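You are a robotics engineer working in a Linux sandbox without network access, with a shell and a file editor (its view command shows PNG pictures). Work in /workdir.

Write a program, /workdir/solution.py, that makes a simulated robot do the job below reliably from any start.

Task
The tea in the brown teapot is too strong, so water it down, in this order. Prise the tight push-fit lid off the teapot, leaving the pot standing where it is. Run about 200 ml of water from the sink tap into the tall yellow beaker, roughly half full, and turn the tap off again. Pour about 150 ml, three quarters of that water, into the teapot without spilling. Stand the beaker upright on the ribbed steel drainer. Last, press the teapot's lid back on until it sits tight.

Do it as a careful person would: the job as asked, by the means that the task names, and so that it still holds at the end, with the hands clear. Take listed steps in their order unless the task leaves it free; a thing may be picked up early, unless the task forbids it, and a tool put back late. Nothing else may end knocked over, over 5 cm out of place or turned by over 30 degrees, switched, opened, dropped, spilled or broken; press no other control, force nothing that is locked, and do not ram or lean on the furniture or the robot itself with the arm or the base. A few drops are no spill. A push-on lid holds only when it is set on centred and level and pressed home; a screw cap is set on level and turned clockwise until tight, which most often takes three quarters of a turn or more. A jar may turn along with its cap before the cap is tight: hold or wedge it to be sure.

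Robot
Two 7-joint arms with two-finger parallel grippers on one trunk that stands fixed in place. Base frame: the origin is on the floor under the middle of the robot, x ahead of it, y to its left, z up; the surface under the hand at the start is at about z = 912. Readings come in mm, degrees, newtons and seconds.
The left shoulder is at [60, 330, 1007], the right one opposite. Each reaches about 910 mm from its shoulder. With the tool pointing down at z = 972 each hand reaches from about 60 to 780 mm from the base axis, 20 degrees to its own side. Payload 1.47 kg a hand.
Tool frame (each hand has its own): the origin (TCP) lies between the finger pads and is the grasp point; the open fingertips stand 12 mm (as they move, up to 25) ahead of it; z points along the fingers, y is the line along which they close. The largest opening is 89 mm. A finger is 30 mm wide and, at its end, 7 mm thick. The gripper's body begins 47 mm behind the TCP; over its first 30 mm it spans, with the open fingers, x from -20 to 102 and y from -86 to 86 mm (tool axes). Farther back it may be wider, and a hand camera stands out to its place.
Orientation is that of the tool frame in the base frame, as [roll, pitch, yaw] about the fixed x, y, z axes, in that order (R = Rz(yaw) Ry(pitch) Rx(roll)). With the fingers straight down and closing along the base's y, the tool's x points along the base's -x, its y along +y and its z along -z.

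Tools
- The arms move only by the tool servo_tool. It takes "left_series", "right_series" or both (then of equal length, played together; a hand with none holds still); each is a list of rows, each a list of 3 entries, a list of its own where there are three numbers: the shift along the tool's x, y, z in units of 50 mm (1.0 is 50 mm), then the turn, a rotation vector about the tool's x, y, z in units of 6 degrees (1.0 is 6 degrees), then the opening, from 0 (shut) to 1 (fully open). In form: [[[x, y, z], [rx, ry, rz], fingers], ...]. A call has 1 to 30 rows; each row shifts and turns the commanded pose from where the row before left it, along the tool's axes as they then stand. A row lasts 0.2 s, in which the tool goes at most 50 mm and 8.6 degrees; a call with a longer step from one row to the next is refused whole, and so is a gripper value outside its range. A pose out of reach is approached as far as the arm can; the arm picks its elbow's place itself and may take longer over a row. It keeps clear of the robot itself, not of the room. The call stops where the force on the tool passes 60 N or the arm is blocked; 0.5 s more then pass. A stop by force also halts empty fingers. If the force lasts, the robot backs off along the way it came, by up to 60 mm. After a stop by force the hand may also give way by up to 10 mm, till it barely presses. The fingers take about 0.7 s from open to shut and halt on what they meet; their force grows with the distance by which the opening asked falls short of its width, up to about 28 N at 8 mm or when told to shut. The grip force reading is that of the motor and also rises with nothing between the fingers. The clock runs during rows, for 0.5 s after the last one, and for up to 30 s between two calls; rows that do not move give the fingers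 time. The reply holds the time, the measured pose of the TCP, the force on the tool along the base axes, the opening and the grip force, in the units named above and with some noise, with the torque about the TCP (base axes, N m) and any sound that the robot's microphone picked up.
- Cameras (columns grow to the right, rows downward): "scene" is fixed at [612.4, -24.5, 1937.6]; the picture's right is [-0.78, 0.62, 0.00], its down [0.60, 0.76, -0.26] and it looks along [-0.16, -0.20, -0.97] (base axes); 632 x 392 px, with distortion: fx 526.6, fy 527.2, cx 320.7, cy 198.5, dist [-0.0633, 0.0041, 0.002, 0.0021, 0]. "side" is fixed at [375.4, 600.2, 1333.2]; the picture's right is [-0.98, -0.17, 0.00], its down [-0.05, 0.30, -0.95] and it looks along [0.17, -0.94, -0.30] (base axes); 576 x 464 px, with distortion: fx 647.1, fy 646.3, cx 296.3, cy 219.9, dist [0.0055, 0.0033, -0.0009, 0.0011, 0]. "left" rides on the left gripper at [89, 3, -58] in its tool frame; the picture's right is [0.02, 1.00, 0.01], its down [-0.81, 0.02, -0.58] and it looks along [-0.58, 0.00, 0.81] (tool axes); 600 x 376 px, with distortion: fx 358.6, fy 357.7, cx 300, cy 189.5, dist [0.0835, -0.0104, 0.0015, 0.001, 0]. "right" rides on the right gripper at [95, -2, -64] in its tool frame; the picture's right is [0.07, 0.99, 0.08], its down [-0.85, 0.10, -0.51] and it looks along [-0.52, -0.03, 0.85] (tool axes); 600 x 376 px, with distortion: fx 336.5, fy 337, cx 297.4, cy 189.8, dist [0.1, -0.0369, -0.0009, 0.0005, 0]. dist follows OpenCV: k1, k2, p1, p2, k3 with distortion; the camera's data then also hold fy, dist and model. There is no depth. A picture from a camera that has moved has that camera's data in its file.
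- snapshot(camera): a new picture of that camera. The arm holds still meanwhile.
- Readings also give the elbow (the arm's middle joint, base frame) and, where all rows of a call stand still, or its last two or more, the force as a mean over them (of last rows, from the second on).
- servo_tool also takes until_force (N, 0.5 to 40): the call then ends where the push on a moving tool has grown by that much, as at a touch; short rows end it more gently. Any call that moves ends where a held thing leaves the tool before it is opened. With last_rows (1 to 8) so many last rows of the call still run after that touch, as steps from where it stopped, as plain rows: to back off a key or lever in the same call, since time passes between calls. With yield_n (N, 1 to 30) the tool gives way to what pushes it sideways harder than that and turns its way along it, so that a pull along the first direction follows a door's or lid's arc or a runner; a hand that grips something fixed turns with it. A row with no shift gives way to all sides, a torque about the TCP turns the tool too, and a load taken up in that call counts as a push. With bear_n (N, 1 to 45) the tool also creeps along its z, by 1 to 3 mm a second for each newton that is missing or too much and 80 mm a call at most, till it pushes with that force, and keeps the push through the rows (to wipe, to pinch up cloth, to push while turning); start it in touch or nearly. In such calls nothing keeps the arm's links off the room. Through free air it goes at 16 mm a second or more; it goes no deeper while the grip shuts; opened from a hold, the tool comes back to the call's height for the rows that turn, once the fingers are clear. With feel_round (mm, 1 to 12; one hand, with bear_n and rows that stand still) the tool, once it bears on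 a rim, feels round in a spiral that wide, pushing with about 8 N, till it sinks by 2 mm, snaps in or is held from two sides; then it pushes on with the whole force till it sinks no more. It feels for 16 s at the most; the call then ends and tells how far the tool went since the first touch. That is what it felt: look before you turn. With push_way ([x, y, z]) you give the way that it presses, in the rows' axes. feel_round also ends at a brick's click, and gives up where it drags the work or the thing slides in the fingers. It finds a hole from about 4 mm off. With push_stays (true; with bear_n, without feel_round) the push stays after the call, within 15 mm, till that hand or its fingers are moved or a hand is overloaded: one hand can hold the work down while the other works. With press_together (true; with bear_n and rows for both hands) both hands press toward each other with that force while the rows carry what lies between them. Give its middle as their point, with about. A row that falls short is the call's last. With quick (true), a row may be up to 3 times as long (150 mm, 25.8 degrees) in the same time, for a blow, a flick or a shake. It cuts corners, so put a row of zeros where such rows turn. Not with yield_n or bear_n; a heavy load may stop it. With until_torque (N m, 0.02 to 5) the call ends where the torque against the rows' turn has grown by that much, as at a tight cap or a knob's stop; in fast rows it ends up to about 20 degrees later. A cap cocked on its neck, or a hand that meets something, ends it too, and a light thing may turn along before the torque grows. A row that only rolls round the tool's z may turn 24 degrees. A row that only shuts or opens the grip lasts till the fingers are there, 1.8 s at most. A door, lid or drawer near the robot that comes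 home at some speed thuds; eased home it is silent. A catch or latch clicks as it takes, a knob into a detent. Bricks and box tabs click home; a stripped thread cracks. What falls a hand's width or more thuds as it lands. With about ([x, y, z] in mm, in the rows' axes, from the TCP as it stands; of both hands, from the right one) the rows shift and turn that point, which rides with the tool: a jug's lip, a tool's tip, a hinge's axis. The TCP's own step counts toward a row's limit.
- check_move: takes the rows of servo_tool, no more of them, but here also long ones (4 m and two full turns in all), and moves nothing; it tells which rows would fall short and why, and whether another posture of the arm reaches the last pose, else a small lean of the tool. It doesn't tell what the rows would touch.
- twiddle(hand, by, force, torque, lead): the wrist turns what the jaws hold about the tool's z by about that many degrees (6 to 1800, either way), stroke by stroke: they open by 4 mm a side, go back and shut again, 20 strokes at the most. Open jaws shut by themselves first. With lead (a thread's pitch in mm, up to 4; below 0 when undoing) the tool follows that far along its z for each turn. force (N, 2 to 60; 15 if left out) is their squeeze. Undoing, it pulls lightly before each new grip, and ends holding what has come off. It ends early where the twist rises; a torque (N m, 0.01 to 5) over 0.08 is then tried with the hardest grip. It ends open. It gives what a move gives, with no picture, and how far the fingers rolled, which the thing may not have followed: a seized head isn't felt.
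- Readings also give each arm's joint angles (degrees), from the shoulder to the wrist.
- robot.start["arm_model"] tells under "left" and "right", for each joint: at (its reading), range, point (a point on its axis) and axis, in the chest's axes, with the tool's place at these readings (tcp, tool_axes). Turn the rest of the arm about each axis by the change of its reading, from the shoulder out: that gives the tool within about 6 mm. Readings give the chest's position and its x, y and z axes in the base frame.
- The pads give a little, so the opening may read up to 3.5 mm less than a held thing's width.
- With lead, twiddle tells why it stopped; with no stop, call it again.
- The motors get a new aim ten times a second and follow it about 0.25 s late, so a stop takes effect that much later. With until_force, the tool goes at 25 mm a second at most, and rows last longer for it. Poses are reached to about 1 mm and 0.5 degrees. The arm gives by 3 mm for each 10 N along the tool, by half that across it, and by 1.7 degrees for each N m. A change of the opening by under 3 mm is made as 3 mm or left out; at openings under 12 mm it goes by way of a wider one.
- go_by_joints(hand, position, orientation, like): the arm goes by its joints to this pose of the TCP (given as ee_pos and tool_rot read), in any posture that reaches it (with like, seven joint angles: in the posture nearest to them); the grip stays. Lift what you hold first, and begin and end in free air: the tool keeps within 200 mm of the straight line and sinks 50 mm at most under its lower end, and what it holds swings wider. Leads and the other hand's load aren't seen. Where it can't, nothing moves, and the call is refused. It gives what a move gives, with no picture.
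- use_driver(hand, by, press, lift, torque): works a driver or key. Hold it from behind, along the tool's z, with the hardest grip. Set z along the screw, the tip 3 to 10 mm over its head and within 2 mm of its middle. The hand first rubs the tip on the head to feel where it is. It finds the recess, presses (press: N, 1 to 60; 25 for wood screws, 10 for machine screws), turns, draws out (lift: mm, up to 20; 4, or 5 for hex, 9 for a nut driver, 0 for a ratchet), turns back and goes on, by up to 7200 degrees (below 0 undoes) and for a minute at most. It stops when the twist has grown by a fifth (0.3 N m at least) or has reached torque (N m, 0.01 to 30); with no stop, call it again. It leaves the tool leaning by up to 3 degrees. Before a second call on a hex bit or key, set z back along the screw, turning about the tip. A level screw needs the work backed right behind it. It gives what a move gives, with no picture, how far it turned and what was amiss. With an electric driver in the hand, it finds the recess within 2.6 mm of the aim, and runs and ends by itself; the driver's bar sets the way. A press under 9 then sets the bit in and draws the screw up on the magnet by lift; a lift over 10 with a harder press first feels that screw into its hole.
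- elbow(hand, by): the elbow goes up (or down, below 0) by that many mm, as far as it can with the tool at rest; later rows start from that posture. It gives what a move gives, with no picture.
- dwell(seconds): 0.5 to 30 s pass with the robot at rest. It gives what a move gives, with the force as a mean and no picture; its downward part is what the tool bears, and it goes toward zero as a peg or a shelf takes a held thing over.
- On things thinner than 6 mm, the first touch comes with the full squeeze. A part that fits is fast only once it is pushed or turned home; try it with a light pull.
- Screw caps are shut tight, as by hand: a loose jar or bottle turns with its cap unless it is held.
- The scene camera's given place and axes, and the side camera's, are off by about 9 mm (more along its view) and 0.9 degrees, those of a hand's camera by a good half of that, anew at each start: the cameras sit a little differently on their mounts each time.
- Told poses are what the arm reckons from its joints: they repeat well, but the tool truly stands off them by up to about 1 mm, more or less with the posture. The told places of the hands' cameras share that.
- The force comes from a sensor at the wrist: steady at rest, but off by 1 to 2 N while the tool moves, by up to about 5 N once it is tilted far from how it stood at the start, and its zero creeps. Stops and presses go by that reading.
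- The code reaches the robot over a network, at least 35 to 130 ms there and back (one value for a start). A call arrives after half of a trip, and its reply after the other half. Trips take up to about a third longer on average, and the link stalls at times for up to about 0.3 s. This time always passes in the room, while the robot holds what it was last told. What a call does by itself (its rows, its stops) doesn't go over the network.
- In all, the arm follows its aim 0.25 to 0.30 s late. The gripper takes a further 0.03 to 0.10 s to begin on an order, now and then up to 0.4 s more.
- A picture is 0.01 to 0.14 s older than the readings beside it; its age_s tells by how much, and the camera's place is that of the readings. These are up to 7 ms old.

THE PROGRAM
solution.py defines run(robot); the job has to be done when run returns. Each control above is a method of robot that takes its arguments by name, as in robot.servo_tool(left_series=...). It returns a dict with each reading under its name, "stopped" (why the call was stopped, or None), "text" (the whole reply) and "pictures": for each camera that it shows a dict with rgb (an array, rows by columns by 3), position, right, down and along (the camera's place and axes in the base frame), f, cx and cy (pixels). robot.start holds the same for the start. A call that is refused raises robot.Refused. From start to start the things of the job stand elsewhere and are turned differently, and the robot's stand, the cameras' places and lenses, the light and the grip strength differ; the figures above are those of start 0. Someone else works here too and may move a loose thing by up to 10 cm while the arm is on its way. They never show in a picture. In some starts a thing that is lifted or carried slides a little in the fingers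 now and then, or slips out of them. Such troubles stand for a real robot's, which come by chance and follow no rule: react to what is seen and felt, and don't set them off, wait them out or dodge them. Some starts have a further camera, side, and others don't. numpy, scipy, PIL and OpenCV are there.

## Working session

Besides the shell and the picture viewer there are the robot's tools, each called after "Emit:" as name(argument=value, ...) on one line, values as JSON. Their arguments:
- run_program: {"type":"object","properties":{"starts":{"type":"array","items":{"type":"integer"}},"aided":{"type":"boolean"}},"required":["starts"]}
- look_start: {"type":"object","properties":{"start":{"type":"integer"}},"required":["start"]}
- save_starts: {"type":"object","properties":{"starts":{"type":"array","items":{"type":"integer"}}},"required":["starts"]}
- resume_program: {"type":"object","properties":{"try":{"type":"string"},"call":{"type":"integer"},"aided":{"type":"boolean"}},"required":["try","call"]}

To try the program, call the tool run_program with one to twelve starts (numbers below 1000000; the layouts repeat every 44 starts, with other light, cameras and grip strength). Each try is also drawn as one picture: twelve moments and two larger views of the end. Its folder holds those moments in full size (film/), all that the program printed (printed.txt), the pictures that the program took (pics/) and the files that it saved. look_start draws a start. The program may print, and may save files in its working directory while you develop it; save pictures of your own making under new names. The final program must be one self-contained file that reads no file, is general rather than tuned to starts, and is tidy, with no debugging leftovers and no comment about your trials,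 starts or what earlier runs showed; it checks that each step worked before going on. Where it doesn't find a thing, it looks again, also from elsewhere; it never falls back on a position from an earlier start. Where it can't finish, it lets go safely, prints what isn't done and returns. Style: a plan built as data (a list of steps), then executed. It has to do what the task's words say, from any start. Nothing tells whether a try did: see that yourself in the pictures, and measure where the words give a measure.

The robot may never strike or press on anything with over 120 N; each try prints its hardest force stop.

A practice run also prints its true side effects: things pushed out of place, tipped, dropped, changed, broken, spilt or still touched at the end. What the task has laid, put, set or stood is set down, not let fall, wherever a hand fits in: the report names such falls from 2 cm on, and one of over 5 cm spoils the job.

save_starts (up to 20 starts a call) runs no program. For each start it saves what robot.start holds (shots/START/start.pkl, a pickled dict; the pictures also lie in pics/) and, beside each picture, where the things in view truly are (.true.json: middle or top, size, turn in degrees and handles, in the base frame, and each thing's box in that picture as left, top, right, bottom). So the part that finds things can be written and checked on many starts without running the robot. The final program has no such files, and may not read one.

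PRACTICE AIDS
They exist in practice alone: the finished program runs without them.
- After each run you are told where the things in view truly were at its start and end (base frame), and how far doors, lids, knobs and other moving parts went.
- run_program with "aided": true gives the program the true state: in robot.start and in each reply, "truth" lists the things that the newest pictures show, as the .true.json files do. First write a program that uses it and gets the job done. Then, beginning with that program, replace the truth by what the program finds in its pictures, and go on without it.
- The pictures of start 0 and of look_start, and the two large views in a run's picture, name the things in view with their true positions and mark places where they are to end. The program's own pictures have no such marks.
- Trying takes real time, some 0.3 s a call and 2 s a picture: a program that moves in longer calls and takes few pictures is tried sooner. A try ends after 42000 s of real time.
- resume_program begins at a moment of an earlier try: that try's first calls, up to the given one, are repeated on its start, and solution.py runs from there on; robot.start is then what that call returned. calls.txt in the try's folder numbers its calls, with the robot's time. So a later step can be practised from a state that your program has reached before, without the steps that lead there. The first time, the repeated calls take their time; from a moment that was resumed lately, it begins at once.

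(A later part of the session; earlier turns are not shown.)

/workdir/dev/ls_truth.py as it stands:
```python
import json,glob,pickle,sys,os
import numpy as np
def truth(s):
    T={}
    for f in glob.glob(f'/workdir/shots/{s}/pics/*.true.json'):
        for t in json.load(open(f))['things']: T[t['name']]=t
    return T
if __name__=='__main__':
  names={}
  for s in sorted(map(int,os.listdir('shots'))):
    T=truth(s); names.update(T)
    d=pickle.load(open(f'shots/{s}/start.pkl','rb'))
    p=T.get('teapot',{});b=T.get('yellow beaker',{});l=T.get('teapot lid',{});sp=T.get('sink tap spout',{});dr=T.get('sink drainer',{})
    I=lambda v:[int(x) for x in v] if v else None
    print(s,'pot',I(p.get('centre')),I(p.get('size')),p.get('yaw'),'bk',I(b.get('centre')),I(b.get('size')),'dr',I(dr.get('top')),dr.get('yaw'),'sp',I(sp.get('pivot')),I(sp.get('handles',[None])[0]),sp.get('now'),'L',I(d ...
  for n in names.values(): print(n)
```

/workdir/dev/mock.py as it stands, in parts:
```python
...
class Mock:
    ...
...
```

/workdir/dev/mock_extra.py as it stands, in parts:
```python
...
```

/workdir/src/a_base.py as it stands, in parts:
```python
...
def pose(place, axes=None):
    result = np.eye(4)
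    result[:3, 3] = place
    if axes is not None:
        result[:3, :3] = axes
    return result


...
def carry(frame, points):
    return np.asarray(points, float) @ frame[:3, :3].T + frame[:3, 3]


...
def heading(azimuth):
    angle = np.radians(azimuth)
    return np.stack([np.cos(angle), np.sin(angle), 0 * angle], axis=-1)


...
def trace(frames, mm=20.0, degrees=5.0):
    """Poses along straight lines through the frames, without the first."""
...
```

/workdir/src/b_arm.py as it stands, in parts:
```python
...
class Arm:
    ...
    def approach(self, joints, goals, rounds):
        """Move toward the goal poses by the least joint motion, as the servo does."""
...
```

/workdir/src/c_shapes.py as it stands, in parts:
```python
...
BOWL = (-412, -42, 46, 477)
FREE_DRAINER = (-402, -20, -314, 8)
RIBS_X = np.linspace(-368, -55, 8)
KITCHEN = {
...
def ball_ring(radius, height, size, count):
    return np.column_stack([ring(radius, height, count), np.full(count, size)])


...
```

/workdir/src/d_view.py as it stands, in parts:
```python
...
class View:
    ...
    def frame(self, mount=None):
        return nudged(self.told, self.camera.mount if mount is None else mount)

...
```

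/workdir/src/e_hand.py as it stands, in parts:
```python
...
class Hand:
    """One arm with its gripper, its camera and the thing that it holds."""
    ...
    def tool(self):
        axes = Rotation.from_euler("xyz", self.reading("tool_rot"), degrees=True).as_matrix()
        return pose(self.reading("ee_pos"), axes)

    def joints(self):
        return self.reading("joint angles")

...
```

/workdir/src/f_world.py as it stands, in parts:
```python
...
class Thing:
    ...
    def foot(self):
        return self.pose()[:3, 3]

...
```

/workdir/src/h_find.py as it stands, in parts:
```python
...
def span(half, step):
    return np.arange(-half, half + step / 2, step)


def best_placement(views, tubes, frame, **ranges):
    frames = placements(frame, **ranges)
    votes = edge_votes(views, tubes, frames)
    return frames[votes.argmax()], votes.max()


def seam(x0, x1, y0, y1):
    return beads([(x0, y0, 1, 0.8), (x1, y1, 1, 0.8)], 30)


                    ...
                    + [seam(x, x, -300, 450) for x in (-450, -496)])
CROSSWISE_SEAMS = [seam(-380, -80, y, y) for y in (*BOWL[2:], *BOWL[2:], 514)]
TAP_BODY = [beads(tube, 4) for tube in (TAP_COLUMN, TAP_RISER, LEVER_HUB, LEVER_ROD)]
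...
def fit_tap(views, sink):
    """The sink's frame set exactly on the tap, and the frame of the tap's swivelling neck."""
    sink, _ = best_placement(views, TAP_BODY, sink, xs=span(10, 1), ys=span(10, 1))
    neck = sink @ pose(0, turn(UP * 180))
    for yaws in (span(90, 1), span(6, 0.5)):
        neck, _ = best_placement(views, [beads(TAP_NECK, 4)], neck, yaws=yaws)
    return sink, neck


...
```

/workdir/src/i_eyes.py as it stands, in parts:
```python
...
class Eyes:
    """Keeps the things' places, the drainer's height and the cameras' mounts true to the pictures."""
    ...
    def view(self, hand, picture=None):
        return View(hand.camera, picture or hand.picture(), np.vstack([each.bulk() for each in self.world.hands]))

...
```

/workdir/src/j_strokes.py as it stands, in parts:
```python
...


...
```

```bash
sed -i 's/^    hand: Hand = None$/    hand: Hand = None\n    handled: bool = False/' src/f_world.py
sed -i 's/        thing.hand, self.load = self, thing/        thing.hand, thing.handled, self.load = self, True, thing/' src/e_hand.py
cat > src/j_strokes.py <<'EOF'


# ---------------------------------------------------------------- the ways of doing each thing

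KNOB_DEPTH, KNOB_OPENING, LID_LEANS = 16.5, 48.0, (0, 12, 24, 36, 48)
BEAKER_GRASP_HEIGHT, CARRY_HEIGHT = 78.0, 150.0
LEVER_OPENING = 36.0


def raised(frame, by):
    return shifted(frame, by * UP)


def backed(frame, by):
    return frame @ pose([0, 0, -by])


def bearing(hand, place):
    return azimuth_of(place - hand.arm.shoulder)


def lean_of(frame):
    return np.degrees(np.arccos(np.clip(frame[2, 2], -1, 1)))


def standing(hand, foot, azimuth):
    """The tool's pose that has its load upright on this foot, with the tool along the azimuth."""
    inverse = np.linalg.inv(hand.load.frame)
    return pose(foot, turn(UP * (azimuth - 90 - azimuth_of(inverse[:3, 1])))) @ inverse


def knob_grasp(foot, azimuth, lean):
    axes = aim(azimuth, 90 - lean)
    return pose(foot + KNOB_HEIGHT * UP - axes @ [-min(0.4 * lean, 9), 0, KNOB_DEPTH], axes)


def knob_strokes(hand, foot, leans):
    """Down onto the knob of a lid with this foot. The note is (azimuth, lean)."""
    strokes = []
    for lean, swerve in itertools.product(leans, span(120, 30)):
        note = (bearing(hand, foot) + swerve, lean)
        grasp = knob_grasp(foot, *note)
        strokes.append(Stroke([raised(grasp, 110), raised(grasp, 8)], lean / 12 + abs(swerve) / 90, note))
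    return strokes


def side_grasp(foot, azimuth, pitch):
    return pose(foot + BEAKER_GRASP_HEIGHT * UP, aim(azimuth, pitch))


def side_strokes(foot, pitches=(15, 21), cost=0.0):
    """Down behind a beaker with this foot, round it and up. The note is (azimuth, pitch)."""
    strokes = []
    for pitch, azimuth in itertools.product(pitches, span(75, 15) - 45):
        grasp = side_grasp(foot, azimuth, pitch)
        frames = [raised(backed(grasp, 70), 110), backed(grasp, 70), grasp, raised(grasp, CARRY_HEIGHT)]
        strokes.append(Stroke(frames, cost + (pitch - 15) / 4 + abs(azimuth + 50) / 90, (azimuth, pitch)))
    return strokes


def filling_strokes(world):
    """Over the bowl, down into it and under the spout, with the stream clear of the hand's camera."""
    hand, outlet = world.left, carry(world.neck, OUTLET)
    strokes = []
    for swerve in span(30, 10):
        azimuth = azimuth_of(world.sink[:3, 0]) - 35 + swerve
        eye = carry(standing(hand, np.zeros(3), azimuth), hand.lens[:3, 3])
        ahead = np.clip(42 + eye @ heading(azimuth), 4, 18)
        under = standing(hand, outlet - ahead * heading(azimuth) - (eye[2] + 30) * UP, azimuth)
        before = shifted(under, -75 * heading(azimuth))
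        above = raised(before, world.top + CARRY_HEIGHT + BEAKER_GRASP_HEIGHT - before[2, 3])
        strokes.append(Stroke([above, before, under], abs(swerve) / 30))
    return strokes


def lever_turned(world, frame, angle):
    return turned(frame, carry(world.sink, LEVER_PIVOT), -angle * world.sink[:3, 1])


def lever_grasp(world, azimuth, pitch):
    return backed(pose(carry(world.sink, LEVER_HANDLE), aim(azimuth_of(world.sink[:3, 0]) + azimuth, pitch)), 8)


def lever_strokes(world):
    """Onto the tap's lever and along its swing. The note is (azimuth, pitch)."""
    strokes = []
    for note in itertools.product((0, 10, 20, 30), (20, 30, 40, 50)):
        grasp = lever_grasp(world, *note)
        frames = [raised(backed(grasp, 90), 40), backed(grasp, 60), grasp, lever_turned(world, grasp, 14)]
        strokes.append(Stroke(frames, abs(note[0] - 15) / 20 + abs(note[1] - 35) / 20, note))
    return strokes


@dataclass
class Pour:
    """A way to tip the beaker over the pot: the tool's azimuth, the water's, and the lip's height."""
    world: World
    azimuth: float
    way: float
    height: float

    def tool(self, tilt):
        toward = heading(self.way)
        lip = (self.world.pot.foot() - np.interp(tilt, [0, 50, 85], [30, 15, 11]) * toward
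               + (POT_HEIGHT + np.interp(tilt, [0, 55, 85], [CARRY_HEIGHT + 5, self.height, 20])) * UP)
        upright = standing(self.world.left, lip - BEAKER_RADIUS * toward - BEAKER_HEIGHT * UP, self.azimuth)
        return turned(upright, lip, tilt * np.cross(UP, toward))

    def frames(self, start, end):
        return [self.tool(tilt) for tilt in np.linspace(start, end, int(abs(end - start) / 6) + 2)]


def pouring_strokes(world):
    strokes = []
    for azimuth, aside, height in itertools.product(span(45, 15) - 45, (-105, -85, -65, 65, 85, 105), (36, 56, 84)):
        pour = Pour(world, azimuth, azimuth + aside, height)
        strokes.append(Stroke(pour.frames(0, 86), (height - 36) / 10 + abs(abs(aside) - 80) / 40, pour))
    return strokes
EOF
cat > src/k_job.py <<'EOF'


# ---------------------------------------------------------------- the steps

FILL_ML, POURED_SHARE = 200.0, 0.75


class Job:
    """The actions of the plan. Each raises Failed where it didn't work, and may then be run again."""

    def __init__(self, robot):
        self.world = World(robot)
        self.eyes = Eyes(self.world)
        self.link, self.left, self.right = self.world.link, self.world.left, self.world.right
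        self.pot, self.lid, self.beaker = self.world.things
        self.overviews = [self.eyes.view(hand, robot.start["pictures"].get(hand.name)) for hand in self.world.hands]
        self.tap_views = []
        self.filled = self.water = 0.0
        self.tap_open = False

    def reach(self, hand, strokes, **surroundings):
        return reach(self.world, hand, strokes, **surroundings)

    def park(self, hand):
        self.reach(hand, [Stroke([pose([x, hand.side * y, self.world.top + z], aim(-10 * hand.side, 70))], cost)
                          for x, y, z, cost in ((380, 340, 400, 0), (330, 400, 470, 1), (250, 450, 400, 2))])

    # ---- looking

    def survey(self):
        """Find the sink, the teapot and the beaker, from one more pair of places at each try."""
        world, swerve = self.world, 8 * (len(self.overviews) - 2)
        for hand in world.hands:
            azimuths = -hand.side * (np.array([35, 45, 25]) + swerve)
            self.overviews.append(self.eyes.watch(hand, np.array([640, 0, world.top]), azimuths, [55, 62], [580, 640]))
        sink, lead = find_sink([view.behind(view.robot_balls) for view in self.overviews], world.top)
        if lead < 1.1:
            raise Failed("the sink was not found")
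        world.sink, world.neck = fit_tap([view.behind(view.robot_balls) for view in self.overviews], sink)
        for thing in (self.beaker, self.pot):
            if thing.frame is None and not self.eyes.search(thing, self.overviews):
                raise Failed(f"the {thing.name} was not found")

    def look_closer(self):
        """See the tap and the beaker from near with both cameras, which also settles their mounts."""
        world = self.world
        for hand, azimuths in ((self.left, [-15, -30, 0]), (self.right, [35, 20, 50])):
            view = self.eyes.watch(hand, carry(world.sink, [-45, 40, 150]), azimuths, [35, 45], [370, 430], ["tap", "lever"])
            self.tap_views.append(view.behind(view.robot_balls))
            self.find(self.beaker, hand, [60, 75, 45])
            if hand is self.left:
                self.park(hand)
        world.sink, world.neck = fit_tap(self.tap_views, world.sink)

    def find(self, thing, hand, elevations):
        """See afresh where a thing stands: from near where it was, then from farther off."""
        for distances in ([230, 290, 360], [430, 500]):
            if thing.frame is not None:
                top = thing.foot() + thing.profile[-1, 1] * UP
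                azimuths = bearing(hand, top) + np.array([0, 25, -25, 50, -50])
                if self.eyes.sight(thing, self.eyes.watch(hand, top, azimuths, elevations, distances, [thing.name, "lid"])):
                    return
        middle = carry(self.world.sink, [-210, -140, 0])
        for swerve in (0, 30, -30):
            azimuths = bearing(hand, middle) + swerve + np.array([0, 10, -10])
            if self.eyes.search(thing, [self.eyes.watch(hand, middle, azimuths, [75, 60], [520, 450], ["teapot", "lid", "beaker"])]):
                return
        raise Failed(f"the {thing.name} was not found standing on the drainer")

    def confirm(self, thing, hand, within):
        """Check from where the hand is that the thing has not been moved; note what else is in sight."""
        view = self.eyes.view(hand)
        if not self.eyes.unmoved(thing, view, within):
            raise Moved(f"the {thing.name} is not where it was")
        return view

    # ---- the lid

    def grasp_knob(self, leans):
        hand, seen = self.right, self.pot if self.pot.covered else self.lid
        hand.grip(KNOB_OPENING)
        note = self.reach(hand, knob_strokes(hand, self.lid.foot(), leans), without=[seen.name, "lid"]).note
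        for height, within in ((110, 8), (35, 6)):
            hand.glide([raised(knob_grasp(self.lid.foot(), *note), height)])
            self.confirm(seen, hand, within)
        if hand.feel([raised(knob_grasp(self.lid.foot(), *note), 25), knob_grasp(self.lid.foot(), *note)], until_force=6):
            hand.glide([raised(hand.tool(), 5)])
        hand.take(self.lid)

    def prise_lid_off(self):
        hand = self.right
        self.find(self.pot, hand, [90, 84, 70])
        self.grasp_knob(LID_LEANS)
        hand.feel([raised(hand.tool(), 12)], mm=1.5)
        self.pot.covered = False
        hand.glide([raised(hand.tool(), 70)])
        self.confirm(self.pot, hand, 8)

    def lay_lid_down(self):
        hand, strokes = self.right, []
        spots = sorted(self.world.free_spots(self.lid, LID_RADIUS + 8), key=lambda row: self.lid_spot_cost(*row))
        for (spot, gap), swerve in itertools.product(spots[:60:3], (0, 45, -45)):
            down = standing(hand, spot, bearing(hand, spot) + swerve)
            strokes.append(Stroke([raised(down, 190), raised(down, 8)], self.lid_spot_cost(spot, gap) + abs(swerve) / 90))
        stroke = self.reach(hand, strokes, opening=KNOB_OPENING)
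        hand.glide([raised(stroke.frames[-1], 7)])
        self.touch_down(hand, 15)
        hand.release(KNOB_OPENING)
        hand.glide([raised(hand.tool(), 110)])
        self.eyes.sight(self.lid, self.eyes.view(hand))
        hand.glide(stroke.frames[:1])

    def lid_spot_cost(self, spot, gap):
        return max(60 - gap, 0) / 20 + max(200 - length(spot - self.beaker.foot()), 0) / 50

    def touch_down(self, hand, expected):
        start = hand.tool()
        if not hand.feel([raised(start, -expected - 12)], mm=2.5, until_force=3.5):
            raise Failed(f"the {hand.load.name} met nothing to stand on")

    def pick_lid_up(self):
        hand = self.right
        self.park(self.left)
        self.find(self.pot, hand, [90, 80, 70])
        seat = self.pot.foot() + LID_SEAT_HEIGHT * UP
        ways = Planner(self.world, hand, KNOB_OPENING, ["teapot"]).postures(knob_strokes(hand, seat, LID_LEANS))
        if not ways:
            raise NoWay("the teapot's mouth is out of reach")
        self.find(self.lid, hand, [85, 70, 55])
        self.grasp_knob([lean for lean in LID_LEANS if lean >= ways[0][1].note[1]])
        hand.glide([raised(hand.tool(), 190)], mm=25)

    def press_lid_on(self):
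        hand = self.right
        self.eyes.settle_load(hand, [self.eyes.view(hand)])

        def seated(azimuth):
            return standing(hand, self.pot.foot() + LID_SEAT_HEIGHT * UP, azimuth)

        azimuths = bearing(hand, self.pot.foot()) + span(90, 30)
        azimuth = self.reach(hand, [Stroke([raised(seated(each), 70), seated(each)], abs(each - azimuths.mean()) / 90, each)
                                    for each in azimuths], opening=KNOB_OPENING, without=["teapot"]).note
        self.confirm(self.pot, hand, 8)
        hand.glide([raised(seated(azimuth), 35)])
        self.confirm(self.pot, hand, 4)
        hand.glide([raised(seated(azimuth), 12)], mm=10)
        heard = len(self.link.sounds)
        hand.feel([raised(seated(azimuth), 6), raised(seated(azimuth), -10)], mm=1.5, until_force=12)
        if not any("snap" in sound for sound in self.link.sounds[heard:]):
            raise Failed("the lid did not snap home")
        hand.release(KNOB_OPENING)
        self.pot.covered = True
        hand.glide([raised(hand.tool(), 90)])

    # ---- the beaker

    def pick_beaker_up(self):
        hand = self.left
        self.park(self.right)
        self.find(self.beaker, hand, [55, 70, 40])
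        hand.grip(FULL_OPENING)
        note = self.reach(hand, side_strokes(self.beaker.foot()), without=["beaker"]).note
        self.confirm(self.beaker, hand, 8)
        hand.glide([backed(side_grasp(self.beaker.foot(), *note), 70)])
        self.confirm(self.beaker, hand, 6)
        grasp = side_grasp(self.beaker.foot(), *note)
        hand.glide([backed(grasp, 55), grasp], mm=20)
        self.confirm(self.beaker, hand, 6)
        hand.take(self.beaker)
        hand.glide([raised(grasp, CARRY_HEIGHT)], mm=25)

    def hold_under_tap(self):
        hand = self.left
        self.eyes.settle_load(hand, [self.eyes.view(hand)])
        self.world.sink, self.world.neck = fit_tap(self.tap_views, self.world.sink)
        self.way_in = self.reach(hand, filling_strokes(self.world), without=["tap"]).frames
        hand.glide(self.way_in, mm=25)

    def grasp_lever(self):
        hand, world = self.right, self.world
        hand.grip(LEVER_OPENING)
        stroke = self.reach(hand, lever_strokes(world), without=["lever"])
        hand.glide(stroke.frames[:2])
        view = self.eyes.view(hand)
        self.tap_views.append(view.behind(view.robot_balls))
        world.sink, _ = best_placement(self.tap_views, TAP_BODY, world.sink, xs=span(4, 0.5), ys=span(4, 0.5))
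        self.lever = lever_grasp(world, *stroke.note)
        hand.glide([backed(self.lever, 35), self.lever], until_force=8)
        hand.grip(0.0)
        if abs(hand.width() - LEVER_WIDTH) > 5:
            raise Failed("the fingers missed the tap's lever")

    def gauge(self):
        view = self.eyes.view(self.left)
        self.eyes.settle_load(self.left, [view])
        return water_in(view, self.beaker.pose())

    def run_water(self):
        hand, world = self.right, self.world
        angle, readings, flow = 0.0, [], 0.0
        self.link.wait(1)
        dry = self.left.reading("mean force")[2]
        self.tap_open = True
        for _ in range(60):
            if angle == 0 or len(readings) > 2 and flow < 3.5:
                step = 2.0 if angle else 7.0
                angle, readings = angle + step, []
                hand.feel([lever_turned(world, hand.tool(), step)], degrees=2)
            now = self.link.wait(np.clip((FILL_ML - self.water) / max(flow, 10) / 4, 0.5, 2))
            weighed = (dry - self.left.reading("mean force")[2]) / 9.81e-3
            seen = self.gauge()
            self.water = weighed if seen is None else seen
            readings.append((now, weighed))
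            flow = np.polyfit(*np.transpose(readings), 1)[0] if len(readings) > 1 else 0.0
            print("fill", now, angle, weighed, seen, flow, hand.force())
            if self.water + 4 * flow > FILL_ML:
                break
        spare = (FILL_ML - self.water) / max(flow, 1) - 2.0
        if spare > 0.25:
            self.link.wait(spare)
        hand.feel([lever_turned(world, hand.tool(), -angle - 3)], degrees=4)

    def shut_tap(self):
        hand = self.right
        hand.grip(LEVER_OPENING)
        ready = shifted(backed(self.lever, 20), -16 * self.world.sink[:3, 0])
        hand.glide([ready])
        hand.grip(0.0)
        if not hand.feel([shifted(ready, 32 * self.world.sink[:3, 0])], until_force=18):
            raise Failed("the lever's stop was not felt")
        hand.feel([ready, raised(backed(self.lever, 90), 40)])
        first = self.gauge()
        self.link.wait(4)
        self.filled = self.water = self.gauge()
        print("filled", first, self.filled)
        if self.water - first > 5:
            raise Failed("the tap still runs")
        self.tap_open = False

    def pour(self):
        hand, world = self.left, self.world
        self.find(self.pot, self.right, [90, 80, 70])
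        self.park(self.right)
        hand.glide(self.way_in[::-1], mm=20)
        pour = self.reach(hand, pouring_strokes(world)).note
        hand.glide(pour.frames(0, 35), mm=20, degrees=4)
        mouth = self.pot.foot() + POT_HEIGHT * UP
        view = self.eyes.watch(self.right, mouth + 50 * UP, bearing(self.right, mouth) + np.array([20, 0, 40, -20]), [50, 65, 35], [330, 400], ["teapot", "beaker"])
        if not self.eyes.unmoved(self.pot, view, 8):
            raise Moved("the teapot is not where it was")
        self.eyes.settle_load(hand, [view, self.eyes.view(hand)])
        keep, tilt, rest = self.filled * (1 - POURED_SHARE), 74.0, 35
        for _ in range(8):
            hand.glide(pour.frames(rest, 55), mm=20, degrees=3)
            hand.glide(pour.frames(55, tilt), mm=20, degrees=0.8)
            self.link.wait(2)
            rest = 58
            hand.glide(pour.frames(tilt, rest), mm=20, degrees=3)
            self.link.wait(1)
            self.water = self.gauge()
            print("poured", tilt, self.water)
            if self.water < keep + 7:
                break
            tilt += (self.water - keep) / 7
        hand.glide(pour.frames(rest, 0), mm=20, degrees=4)

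    def stand_beaker(self):
        hand, strokes = self.left, []
        self.park(self.right)

        def spot_cost(spot, gap):
            return max(60 - gap, 0) / 15 + length(spot - hand.arm.shoulder) / 200

        spots = sorted(self.world.free_spots(self.beaker, 45), key=lambda row: spot_cost(*row))
        for (spot, gap), azimuth in itertools.product(spots[:30:2], (-90, -70, -50, -30, -10)):
            down = standing(hand, spot, azimuth)
            frames = [raised(down, CARRY_HEIGHT + 5), down, backed(down, 70), raised(backed(down, 70), 110)]
            strokes.append(Stroke(frames, spot_cost(spot, gap)))
        stroke = self.reach(hand, strokes, opening=FULL_OPENING)
        hand.glide([raised(stroke.frames[1], 15)], mm=25)
        self.touch_down(hand, 15)
        hand.release(FULL_OPENING)
        hand.glide(stroke.frames[2:], mm=25)
        self.confirm(self.beaker, hand, 10)

    def clear_hands(self):
        for hand in self.world.hands:
            self.park(hand)


@dataclass(frozen=True)
class Step:
    what: str
    action: object
    tries: int = 1


PLAN = [
    Step("find the sink, the teapot and the beaker", Job.survey),
    Step("look at the tap", Job.look_closer),
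    Step("prise the lid off the teapot", Job.prise_lid_off),
    Step("lay the lid on the drainer", Job.lay_lid_down),
    Step("pick the beaker up", Job.pick_beaker_up),
    Step("hold the beaker under the tap", Job.hold_under_tap),
    Step("take hold of the tap's lever", Job.grasp_lever),
    Step("run 200 ml of water into the beaker", Job.run_water),
    Step("turn the tap off", Job.shut_tap),
    Step("pour three quarters of the water into the teapot", Job.pour),
    Step("stand the beaker on the drainer", Job.stand_beaker),
    Step("pick the lid up", Job.pick_lid_up),
    Step("press the lid back on", Job.press_lid_on),
    Step("take the hands clear", Job.clear_hands),
]


def run(robot):
    job = Job(robot)
    for step in PLAN:
        step.action(job)
EOF
sed -i 's|^class NoWay(Failed):|class Moved(Failed):\n    """A thing is no longer where it was seen."""\n\n\nclass NoWay(Failed):|' src/a_base.py
cat > dev/mock.py <<'EOF'
"""kinematic mock: checks that the planner finds ways on every layout"""
import os; os.environ['OMP_NUM_THREADS']=os.environ['OPENBLAS_NUM_THREADS']='1'
import sys,glob,pickle,time,traceback
sys.path.insert(0,'/workdir/dev')
from ls_truth import truth
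for f in sorted(glob.glob('/workdir/src/*.py')): exec(compile(open(f).read(),f,'exec'))
np.set_printoptions(precision=1,suppress=True,linewidth=200)
LAY=pickle.load(open('/workdir/dev/layouts.pkl','rb'))
class Mock:
    class Refused(Exception): pass
    def __init__(s,n):
        s.start=pickle.load(open(f'/workdir/shots/{n}/start.pkl','rb')); s.r={k:v for k,v in s.start.items()}; s.calls=0; s.swings=0; s.wet=0
    def set(s,h,q):
        T=s.hands[h].arm.tools(q[None])[0]; s.r[h+'_joint angles']=q; s.r[h+'_ee_pos']=T[:3,3]
        with warnings.catch_warnings():
            warnings.simplefilter('ignore'); s.r[h+'_tool_rot']=Rotation.from_matrix(T[:3,:3]).as_euler('xyz',degrees=True)
    def rep(s,dt,**k): s.r['t']+=dt; s.calls+=1; return dict(s.r,**{'stopped':None,'heard':None,**k})
    def servo_tool(s,**k):
        h='left' if 'left_series' in k else 'right'; H=s.hands[h]; q=H.joints()[None]; T=H.tool()
        for sh,ro,op in k[h+'_series']:
            assert length(np.array(sh))<=1.001 and length(np.array(ro))*6<=8.6
            T=T@pose(np.array(sh)*50,turn(np.array(ro)*6)); q,e=H.arm.approach(q,T[None],6)
        s.set(h,q[0]); fr=[f.name for f in traceback.extract_stack()]
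        if op>0: s.r[h+'_grip_width']=op*89
        elif 'take' in fr: s.r[h+'_grip_width']=25 if 'grasp_knob' in fr else 70
        elif 'grip' in fr: s.r[h+'_grip_width']=12 if 'grasp_lever' in fr else 0
        stop='until_force' in k and 'glide' not in fr and 'grasp_knob' not in fr and 'prise_lid_off' not in fr
        return s.rep(.2*len(k[h+'_series'])+.6,stopped='force' if stop else None,heard='snap' if 'press_lid_on' in fr else 'pop' if 'prise_lid_off' in fr else None)
    def go_by_joints(s,hand,position,orientation,like):
        s.swings+=1; s.wet+=hand=='left' and s.job.water>0 and s.job.left.load is not None
        d=np.abs(np.array(like)-s.hands[hand].joints()).max(); s.set(hand,np.array(like)); return s.rep(d/45+1)
    def dwell(s,seconds): return s.rep(seconds+.6,**{h+'_mean force':[0,0,0] for h in HANDS})
    def snapshot(s,camera): s.pics=getattr(s,'pics',0)+1; return dict(pictures=s.start['pictures'],stopped=None)
def trial(n,verbose=False,jit=0):
    global find_sink,fit_tap,best_placement
    L=LAY[n%44]; m=Mock(n%44); S=L['sink']; P={'teapot':L['pot'].copy(),'beaker':pose(L['bk'])}
    if n>=44:
        rng=np.random.default_rng(n); k=['teapot','beaker'][n//44%2]; o=P[k].copy()
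        for _ in range(999):
            P[k]=shifted(o,heading(rng.uniform(0,360))*rng.uniform(40,100)); x,y,_=carry(np.linalg.inv(S),P[k][:3,3]); B=carry_balls(P['teapot'],POT_BALLS)
            if -375<x<-60 and (-235 if k=='teapot' else -275)<y<-20 and (length(B[:,:2]-P['beaker'][:2,3])-B[:,3]).min()>48: break
    find_sink=lambda v,t:(S.copy(),2); fit_tap=lambda v,s:(S.copy(),S@pose(0,turn(UP*128))); best_placement=lambda v,t,f,**k:(f,1)
    def sight(self,th,view):
        self.world.top=S[2,3]
        if th.frame is None: th.frame=P[th.name].copy()
        if th.name=='teapot' and th.covered: self.world.lid.frame=pose(th.foot()+119*UP)
        return True
    class FV:
        robot_balls=None
        def behind(s,b): return s
    Eyes.sight=Eyes.search=sight; Eyes.settle_load=lambda *a,**k:0; Eyes.view=lambda s,h,p=None:(p or h.picture(),FV())[1]
    Job.gauge=lambda s,*a:50. if 'pour' in [f.name for f in traceback.extract_stack()] else 200.
    if os.path.exists('/workdir/dev/mock_extra.py'): exec(open('/workdir/dev/mock_extra.py').read(),globals())
    job=Job(m); m.job=job; m.hands={h.name:h for h in job.world.hands}; t0=time.time(); notes=[]
    global reach
    real=reach
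    def spy(world,hand,strokes,**k):
        t=time.time(); sw=m.swings; st=real(world,hand,strokes,**k); c=Planner(world,hand,**k).from_here([st])[0]-st.cost
        who=[f.name for f in traceback.extract_stack() if f.name not in('reach','spy')][-1]; nt=st.note
        if isinstance(nt,Pour): nt=(nt.azimuth,nt.way-nt.azimuth,nt.height)
        nt=None if nt is None or not isinstance(nt,(tuple,float)) else np.round([x for x in np.atleast_1d(np.array(nt,object)) if np.ndim(x)==0]).astype(int).tolist()
        if verbose: print('  ',who,hand.name,nt,round(c,1),hand.joints(),'swings',m.swings-sw,round(time.time()-t,1))
        if c>2.5 or who in('pour','grasp_lever','pick_beaker_up','move_beaker_nearer'): notes.append(f'{who[:11]}{nt or ""}{c:.1f}'.replace(' ',''))
        return st
    reach=spy; res='ok'
    try:
        for step in PLAN:
            step.action(job)
    except Failed as e: res=f'FAIL {step.action.__name__} {[f.name for f in traceback.extract_tb(e.__traceback__)][2:-1]}: {e}'
    finally: reach=real
    print(n,res,f't{m.r["t"]:.0f} c{m.calls} p{m.pics} sw{m.swings} wet{m.wet} cpu{time.time()-t0:.0f}',*notes,flush=True)
if __name__=='__main__':
    for n in eval(sys.argv[1]): trial(n,len(sys.argv)>2)
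EOF
cat > dev/mock_extra.py <<'EOF'
import builtins
def print(*a,**k):
    if a[0] not in('fill','filled','poured'): builtins.print(*a,**k)
EOF
cat > /tmp/t10.py <<'EOF'
exec(open('/workdir/dev/v0.py').read())
from ls_truth import truth
class R: pass
L={}
for n in range(44):
    r=R(); r.start=pickle.load(open(f'shots/{n}/start.pkl','rb')); job=Job(r); T=truth(n); w=job.world
    vs=[v.behind(v.robot_balls) for v in job.overviews]; F,m=find_sink(vs,912); 
    z0=T['teapot']['centre'][2]-61; tr=None
    if 'sink drainer' in T: d=T['sink drainer']; A=turn(UP*(d['yaw']+90)); tr=pose(np.array(d['top'])-A@[-202,-188,0],A)
    if 'sink tap spout' in T: sp=T['sink tap spout']; tr=pose([*sp['pivot'][:2],z0],turn(UP*(azimuth_of(np.array(sp['handles'][0])-sp['pivot'])-128)))
    w.sink,w.neck=fit_tap(vs,F); ok=[job.eyes.search(t,job.overviews) for t in (w.beaker,w.pot)]
    pot=pose([*T['teapot lid']['centre'][:2],z0],turn(UP*(T['teapot']['yaw']+180))) if 'teapot lid' in T else pose([*T['teapot']['centre'][:2],z0],turn(UP*(T['teapot']['yaw']+180))); bk=np.array([*T['yellow beaker']['centre'][:2],z0])
    print(n,round(m,2),None if tr is None else ((F-tr)[:2,3].round(),round(azimuth_of(F[:3,0])-azimuth_of(tr[:3,0]),1).item()),ok[0] and (w.beaker.foot()-bk).round(),ok[1] and ((w.pot.frame-pot)[:2,3].round(),round(turn_vector(w.pot.frame[:3,:3]@pot[:3,:3].T)[2])),len(job.eyes.sightings),len(job.eyes.stands))
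    if tr is None: tr=F; tr[2,3]=z0
    L[n]=dict(sink=tr,pot=pot,bk=bk)
pickle.dump(L,open('dev/layouts.pkl','wb'))
EOF
python /tmp/t10.py | sed 's/array//g'
```

```text
0 1.28 (([-8., -3.]), -0.5) [-11.  -4.   7.] (([-6., -5.]), -2) 2 2
1 1.2 None [ 5. -0.  2.] (([ 1., -3.]), 8) 3 2
2 1.48 (([ 1., -1.]), 1.0) [ 7.  1. -2.] (([ 8., -4.]), 1) 3 2
3 1.12 (([ -0., -27.]), -0.3) [13.  1. -8.] (([12., -2.]), -1) 4 2
4 1.48 (([2., 2.]), 0.2) [ 6.  8. -3.] (([14.,  4.]), -1) 4 2
5 1.22 (([  1., -20.]), -0.4) [14.  5.  2.] (([6., 3.]), 1) 3 2
6 1.31 (([ 0., 11.]), 0.4) [8. 2. 3.] (([7., 3.]), 1) 3 2
7 1.43 (([ 5., 11.]), -0.0) [ 5. 10.  4.] (([13.,  5.]), -1) 4 2
8 1.12 (([-9.,  1.]), 0.7) [1. 2. 5.] (([5., 1.]), -1) 4 2
9 1.1 (([ -7., -32.]), 0.7) [ 2. -1.  2.] (([12., -7.]), -3) 4 2
10 1.24 (([-4., -9.]), 0.1) [ 1. -5. -4.] (([  5., -10.]), -1) 4 2
11 1.49 (([6., 1.]), -0.3) [12. -0. -6.] (([12., -6.]), 0) 3 2
12 1.23 (([ -4., -23.]), -0.6) [11.  3.  0.] (([6., 1.]), 0) 4 2
13 1.21 (([-8., -4.]), 0.1) [-0. -1. -6.] (([ 3., -4.]), 0) 3 2
14 1.41 (([-13.,  -5.]), 0.0) [-2.  1. -4.] (([ 3., -5.]), 0) 3 2
15 1.23 None [ -5.   5. -10.] (([9., 1.]), 177) 3 2
16 1.31 None [-5.  5.  9.] (([ 2., -2.]), 6) 2 2
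17 1.24 (([-11.,  -9.]), -0.0) [0. 0. 2.] (([ 9., -4.]), 1) 3 2
18 1.06 (([ -9., -27.]), -0.7) [-3. -4.  1.] (([ 5., -6.]), 1) 4 2
19 1.42 (([-1., -0.]), 0.1) [0. 1. 2.] (([ 5., -0.]), -1) 4 2
20 1.27 (([ 1., 10.]), -0.4) [1. 3. 3.] False 2 1
21 1.28 (([-4., -5.]), 0.1) [ 1. -0.  2.] (([ 4., -0.]), -9) 3 2
22 1.28 (([-6., -2.]), 0.3) [-2. -2. -1.] (([ 3., -5.]), 1) 3 2
23 1.35 (([-8., -9.]), 1.4) [ 5. -2. -5.] (([ 9., -4.]), -2) 3 2
24 1.46 (([-3., -1.]), 0.1) [ 1.  1. -2.] (([5., 0.]), 1) 4 2
25 1.16 None [11.  0.  1.] (([ 8., -6.]), -179) 3 2
26 1.02 (([ 4., -2.]), 0.1) [ 8.  1. -4.] (([4., 2.]), 0) 3 2
27 1.22 (([  9., -23.]), 0.0) [13.  3. -2.] (([20.,  2.]), 10) 3 2
28 1.18 (([-9., -0.]), -0.9) [ 3.  5. -8.] (([ 5., -1.]), 1) 3 2
29 1.32 (([-3., -3.]), -0.4) [ 3. -9. -2.] (([1., 0.]), 0) 3 2
30 1.37 (([-1.,  5.]), 0.4) [2. 1. 1.] False 2 1
31 1.25 (([ 1., -3.]), 0.2) [-1. -6. -1.] (([ 4., -9.]), 10) 3 2
32 1.44 (([ 7., -3.]), 0.6) [  7.  -3. -12.] (([  8., -11.]), 0) 3 2
33 1.09 (([-2., 10.]), 1.3) [-1.  5. -0.] (([-0.,  3.]), 1) 3 2
34 1.4 (([-7.,  2.]), 0.4) [-3.  2.  2.] (([1., 4.]), 0) 3 2
35 1.39 (([-5.,  2.]), 0.0) [-4.  2. 18.] (([ 2., -3.]), 0) 4 3
36 1.26 (([0., 2.]), 0.0) [11.  4. -6.] (([9., 6.]), 180) 2 2
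37 1.25 (([-4.,  4.]), -0.4) [-3. -0. -5.] (([ 3., -4.]), -1) 4 2
38 1.27 (([-5.,  4.]), -0.3) [-10.   7.   0.] (([-0., -0.]), -180) 2 2
39 1.43 (([-1., -1.]), 0.7) [-3. -1.  3.] (([1., 2.]), -1) 3 2
40 1.3 (([-5., -7.]), 0.0) [ 3. -2.  1.] (([ 8., -6.]), 2) 3 2
41 1.26 (([-2., -7.]), -0.4) [-0. -2. -4.] (([8., 2.]), 13) 3 2
42 1.08 None [-2.  6.  3.] (([9., 5.]), 15) 2 2
43 1.31 (([  8., -24.]), -0.4) [ 5.  5. -2.] False 2 1
```

```bash
cd /workdir && python - <<'EOF'
s=open('src/h_find.py').read()
s=s.replace("CROSSWISE_SEAMS = [seam(-380, -80, y, y) for y in (*BOWL[2:], *BOWL[2:], 514)]","CROSSWISE_SEAMS = [seam(-380, -80, y, y) for y in (20, *BOWL[2:], 514)] + [ball_ring(24, 0, 4, 30) + [*DRAIN, 0]]")
s=s.replace('''    sink, _ = best_placement(views, TAP_BODY, sink, xs=span(10, 1), ys=span(10, 1))
''','''    for shifts in (span(34, 2), span(3, 0.5)):
        sink, _ = best_placement(views, TAP_BODY, sink, xs=shifts, ys=shifts)
''')
open('src/h_find.py','w').write(s)
s=open('src/c_shapes.py').read()
s=s.replace("RIBS_X =","DRAIN = (-196, 261, -158)\nRIBS_X =")
open('src/c_shapes.py','w').write(s)
EOF
timeout 550 python dev/mock.py "[2]" v
```

```text
   watch left None 0.2 [ -2.4 -56.4   5.6 138.   51.   45.  -50.8] swings 0 0.1
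   watch right None 0.2 [ 21.2 -58.6  -4.  143.2  24.5  33.  -30.6] swings 0 0.1
   watch left None 0.2 [ 23.2 -12.7  20.6 144.6  41.2 -45.6 -25.1] swings 1 0.1
   watch left None 0.2 [ 37.9 -33.2   6.  151.4  29.8  -0.9 -25.9] swings 0 0.1
   park left None 0.2 [  0.7 -30.   -3.4  92.1   2.6  98.3 -11.7] swings 0 0.1
   watch right None 0.2 [ 96.8 -49.8 -61.3 146.9  20.5 -34.4 -59.4] swings 0 0.1
   watch right None 0.2 [ 57.6 -47.7 -34.7 151.   24.9  19.8 -57.9] swings 0 0.4
   watch right None 0.2 [ 15.9 -20.   -3.4 118.7  -1.   50.   -0.3] swings 0 0.1
   grasp_knob right [73, 0] 0.4 [ 19.1  20.6  -9.1  54.8   3.3 104.8 -61.7] swings 0 0.7
   lay_lid_down right None 2.3 [ 29.5  39.6 -11.2  31.3   7.6 109.4  -2.3] swings 0 0.4
   park right None 0.2 [ 17.9 -31.1 -11.6  92.   -4.9  98.5  -4.8] swings 1 0.1
   watch left None 0.2 [ -6.8 -53.2  55.8 150.6  17.2   5.6  27.7] swings 0 0.4
   pick_beaker_up left [-30, 15] 0.4 [-17.7 -36.6  51.7 153.3 -19.3 -27.6  43.8] swings 1 0.6
   hold_under_tap left None 0.3 [  5.1  19.4 -16.7 100.2 -85.2 -60.   65.3] swings 2 0.2
   grasp_lever right [0, 30] 1.8 [  8.7   9.9  15.9 100.2 -66.2  29.3  76.4] swings 0 0.4
   watch right None 0.2 [  9.9 -20.    1.7 118.7   1.8  50.   -2.4] swings 0 0.4
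   park right None 0.2 [  6.8 -30.2  -6.4  92.1  -0.   98.2  -9.3] swings 0 0.0
   pour left [-45, 65, 36] 3.9 [ 70.8  20.6 -19.  106.   17.2 -20.6  -7.7] swings 0 5.0
   watch right None 0.2 [ 28.5 -62.5 -27.9 150.1  18.8  25.5 -46.5] swings 0 0.1
   park right None 0.2 [  5.7 -30.2  -5.8  92.1   0.4  98.2  -9.7] swings 0 0.0
   stand_beaker left None 0.5 [112.4 -10.9 -41.7 134.5  66.5 -46.3 -54.2] swings 0 0.4
   park left None 0.2 [ 40.3 -34.6 -20.9  91.5 -15.6 100.7   5. ] swings 2 0.1
   watch right None 0.2 [  8.5 -20.    2.8 118.7   2.5  50.   -2.8] swings 0 0.1
   watch right None 0.2 [ 15.2 -13.3   8.5 125.6   5.5  31.3  -5.3] swings 0 0.4
   grasp_knob right [56, 0] 1.8 [ 19.4  26.4   9.   68.8  -4.   85.1 -27.8] swings 0 0.8
   press_lid_on right [13] 0.3 [12.7 15.7  0.7 68.8 -0.2 95.6  0.1] swings 0 0.1
   park left None 0.2 [ 40.3 -34.6 -20.9  91.5 -15.6 100.7   5. ] swings 0 0.0
   park right None 0.2 [  7.2 -30.3  -6.6  92.1  -0.2  98.2  -9.1] swings 0 0.1
2 ok t249 c163 p28 sw7 wet0 cpu12 pick_beaker[-30,15]0.4 grasp_lever[0,30]1.8 pour[-45,65,36]3.9
```

```bash
cd /workdir && cat > dev/debug.py <<'EOF'
# ---- development harness (not part of the final program)
import pickle, sys, traceback, time
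np.set_printoptions(precision=1, suppress=True, linewidth=200)
class Recorder:
    def __init__(s, robot):
        s.robot, s.start, s.Refused = robot, robot.start, robot.Refused
        s.log = [('start', {}, robot.start, [])]; s.truth = {t['name']: t for t in robot.start.get('truth') or []}; s.fresh = {}
    def __getattr__(s, name):
        def call(**k):
            who = [f.name for f in traceback.extract_stack() if f.name in Job.__dict__]
            try: rep = getattr(s.robot, name)(**k)
            except s.Refused as e:
                s.log.append((name, k, str(e), who)); print('  #REFUSED', len(s.log) - 1, name, str(e)[:150], np.round(k.get('like', 0))); raise
            s.log.append((name, k, rep, who))
            if name == 'snapshot': s.fresh = {t['name']: t for t in rep.get('truth') or []}
            s.truth.update({t['name']: t for t in rep.get('truth') or []})
            h = k.get('hand') or ('left' if 'left_series' in k else 'right')
            if rep.get('stopped') or rep.get('heard'):
                print('  #', len(s.log) - 1, who[-1:], name, h, (rep.get('stopped') or '')[:110].replace('the force on the tool changed by as much as was asked; the commanded pose now', 'force'), rep.get('heard'), rep.get(h + '_contact_force'))
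            if name == 'go_by_joints' and np.abs(np.array(rep[h + '_joint angles']) - k['like']).max() > 5:
                print('  #posture', len(s.log) - 1, np.array(k['like']), rep[h + '_joint angles'])
            return rep
        return call
def true_foot(rec, thing):
    t = rec.fresh.get({'teapot': 'teapot', 'lid': 'teapot lid', 'beaker': 'yellow beaker'}[thing.name])
    if not t or thing.frame is None: return None
    if thing.name == 'teapot': return thing.foot() - (np.array(t['centre']) + 2.3 * heading(t['yaw']) - 61 * UP), t.get('tilt')
    return carry(thing.pose(), UP * (17 if thing.name == 'lid' else 62.5)) - t['centre'], t.get('tilt')
def instrument(rec):
    sight, settle, feel = Eyes.sight, Eyes.settle_load, Hand.feel
    def sight2(s, thing, view, *a, **k):
        ok = sight(s, thing, view, *a, **k); print('  .sight', len(rec.log) - 1, thing.name, view.camera.name, ok, thing.foot(), 'stand', s.sightings[-1].stand if ok else None, true_foot(rec, thing)); return ok
    def settle2(s, hand, views, *a, **k):
        r = settle(s, hand, views, *a, **k); t = hand.load; print('  .load', len(rec.log) - 1, t.name, len(views), round(r, 1), t.frame[:3, 3], 'lean', round(lean_of(t.pose()), 1), true_foot(rec, t)); return r
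    def feel2(s, frames, *a, **k):
        q = s.joints()[None]
        for T in trace([s.tool(), *frames], 25, 5): q, _ = s.arm.approach(q, T[None], 4)
        r = feel(s, frames, *a, **k)
        if np.abs(q[0] - s.joints()).max() > 10 and not r: print('  #drift', len(rec.log) - 1, s.name, q[0], s.joints())
        return r
    Eyes.sight, Eyes.settle_load, Hand.feel = sight2, settle2, feel2
_run = run
def run(robot):
    global REC
    REC = rec = Recorder(robot); instrument(rec)
    try: _run(rec)
    except Exception: traceback.print_exc(file=sys.stdout)
    finally:
        if not getattr(robot, 'replay', False): pickle.dump(rec.log, open('log.pkl', 'wb'))
EOF
(timeout 570 python dev/mock.py "range(0,22)" > /tmp/m1.txt 2>&1 & timeout 570 python dev/mock.py "range(22,44)" > /tmp/m2.txt 2>&1; wait); cat /tmp/m1.txt /tmp/m2.txt | cut -c1-220 | sed 's/pick_beaker/pb/g; s/grasp_lever/gl/g'
```

```text
0 FAIL gl ['reach', 'spy']: the right hand has no free way t66 c34 p16 sw4 wet0 cpu6 lay_lid_dow3.4 pb[-75,15]0.7
1 ok t244 c161 p28 sw2 wet0 cpu16 pb[-30,15]1.3 gl[0,30]1.8 pour[-30,-65,56]2.8
2 ok t249 c163 p28 sw7 wet0 cpu14 pb[-30,15]0.4 gl[0,30]1.8 pour[-45,65,36]3.9
3 FAIL lay_lid_down ['reach', 'spy']: the right hand has no free way t33 c16 p10 sw2 wet0 cpu3
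4 FAIL lay_lid_down ['reach', 'spy']: the right hand has no free way t34 c16 p10 sw2 wet0 cpu2
5 ok t255 c164 p28 sw9 wet2 cpu14 pb[-45,15]3.1 gl[20,30]2.5 pour[-15,-65,56]2.7
6 FAIL hold_under_tap ['reach', 'spy']: the left hand has no free way t56 c30 p16 sw2 wet0 cpu3 pb[-30,15]0.3
7 ok t248 c162 p28 sw6 wet2 cpu12 pb[-30,15]0.3 gl[0,30]1.8 pour[-30,-65,36]4.0
8 FAIL look_closer ['park', 'reach', 'spy']: the left hand has no free way t15 c4 p4 sw1 wet0 cpu1
9 ok t250 c162 p28 sw5 wet0 cpu16 pb[-45,15]0.5 gl[0,30]2.1 pour[-60,65,84]2.9
10 ok t250 c163 p28 sw7 wet2 cpu16 pb[-30,15]0.9 gl[0,30]1.8 pour[-45,65,36]4.0
11 ok t248 c162 p28 sw9 wet0 cpu13 pb[-30,15]0.4 gl[0,30]2.3 pour[-15,-65,56]2.8
12 FAIL hold_under_tap ['reach', 'spy']: the left hand has no free way t56 c30 p16 sw3 wet0 cpu4 pb[-30,15]1.5
13 ok t243 c162 p28 sw4 wet0 cpu13 pb[-45,15]0.5 gl[10,30]1.7 pour[-45,-65,56]2.7
14 ok t249 c162 p28 sw5 wet0 cpu13 pb[-30,15]0.6 gl[0,30]2.0 pour[-45,65,36]4.0
15 ok t250 c164 p28 sw8 wet0 cpu12 pb[-30,15]0.7 gl[10,30]1.4 pour[-45,-65,56]3.0
16 ok t248 c163 p28 sw7 wet0 cpu15 pb[-15,15]0.4 gl[10,30]1.6 pour[-45,65,36]4.0 stand_beake3.0
17 FAIL gl ['reach', 'spy']: the right hand has no free way t60 c33 p16 sw4 wet0 cpu5 pb[-60,15]0.7
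18 ok t250 c163 p28 sw7 wet0 cpu17 pb[-30,15]0.3 gl[0,30]1.9 pour[-60,65,84]2.9
19 ok t257 c164 p28 sw9 wet2 cpu16 pb[-30,15]0.4 gl[10,30]2.3 pour[-75,-65,36]3.9
20 FAIL pour ['reach', 'spy']: the left hand has no free way t175 c128 p18 sw0 wet0 cpu9 pb[-30,15]0.5 gl[10,40]3.9
21 ok t252 c163 p28 sw7 wet0 cpu12 pb[-30,15]0.3 gl[0,30]2.1 pour[-75,65,56]3.2
22 FAIL prise_lid_off ['grasp_knob']: the right hand did not get there: it fell short t29 c12 p8 sw1 wet0 cpu2 grasp_knob[-71,0]inf
23 ok t248 c162 p28 sw6 wet0 cpu13 pb[-30,15]0.4 gl[0,30]1.8 pour[-30,-65,36]3.9
24 ok t248 c163 p28 sw5 wet0 cpu13 pb[-30,15]0.4 gl[0,30]2.3 pour[-60,-65,56]2.9
25 ok t249 c161 p28 sw2 wet0 cpu16 pb[-30,15]0.3 gl[0,30]2.1 pour[-30,-65,56]2.7
26 ok t244 c162 p28 sw4 wet0 cpu15 pb[-90,15]3.2 gl[0,30]1.8 pour[-75,-65,36]4.2
27 ok t249 c162 p28 sw4 wet0 cpu16 pb[-45,15]0.5 hold_under_3.7 gl[0,20]2.1 pour[-30,65,56]2.9
28 FAIL pour ['watch', 'spy']: the right hand has no free way t180 c130 p18 sw2 wet0 cpu11 pb[-60,15]0.6 gl[30,30]1.4 pour[-75,-65,36]4.1
29 FAIL hold_under_tap ['reach', 'spy']: the left hand has no free way t61 c31 p16 sw4 wet0 cpu4 pb[-90,15]2.5
30 ok t246 c162 p28 sw4 wet0 cpu15 pb[-75,15]0.3 gl[0,30]1.9 pour[-30,65,56]2.8
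31 ok t253 c163 p28 sw9 wet0 cpu14 lay_lid_dow3.0 pb[-30,15]0.4 gl[10,30]1.6 pour[-45,65,56]2.7
32 ok t248 c162 p28 sw5 wet0 cpu13 lay_lid_dowinf pb[-30,15]0.5 gl[0,30]1.9 pour[-45,65,36]4.0
33 ok t247 c162 p28 sw5 wet0 cpu13 pb[-60,15]0.5 gl[0,30]1.8 pour[-90,65,56]2.9
34 ok t248 c161 p28 sw2 wet1 cpu15 pb[-60,15]0.6 gl[0,30]1.8 pour[-75,65,84]2.8
35 ok t246 c161 p28 sw5 wet0 cpu16 pb[-45,15]0.5 gl[0,30]2.2 pour[-75,65,56]2.8
36 FAIL pb_up ['reach', 'spy']: the left hand has no free way t54 c26 p12 sw4 wet0 cpu3
37 ok t246 c162 p28 sw6 wet1 cpu17 pb[-45,15]0.6 gl[10,30]1.8 pour[-60,65,56]2.8
38 FAIL hold_under_tap ['reach', 'spy']: the left hand has no free way t56 c30 p16 sw2 wet0 cpu4 pb[-15,15]0.3
39 FAIL gl ['reach', 'spy']: the right hand has no free way t61 c33 p16 sw2 wet0 cpu6 pb[-15,15]1.0
40 ok t246 c161 p28 sw3 wet0 cpu14 pb[-15,15]0.4 gl[0,30]1.8 pour[-75,65,84]2.9
41 ok t251 c163 p28 sw6 wet0 cpu15 pb[-30,15]0.4 gl[30,40]5.4 pour[-45,65,56]2.8
42 ok t247 c163 p28 sw5 wet0 cpu14 pb[0,15]0.5 gl[0,30]2.6 pour[-45,65,56]2.9
43 ok t247 c163 p28 sw7 wet3 cpu16 pb[-45,15]0.3 gl[0,40]4.1 pour[-60,65,36]3.9
```

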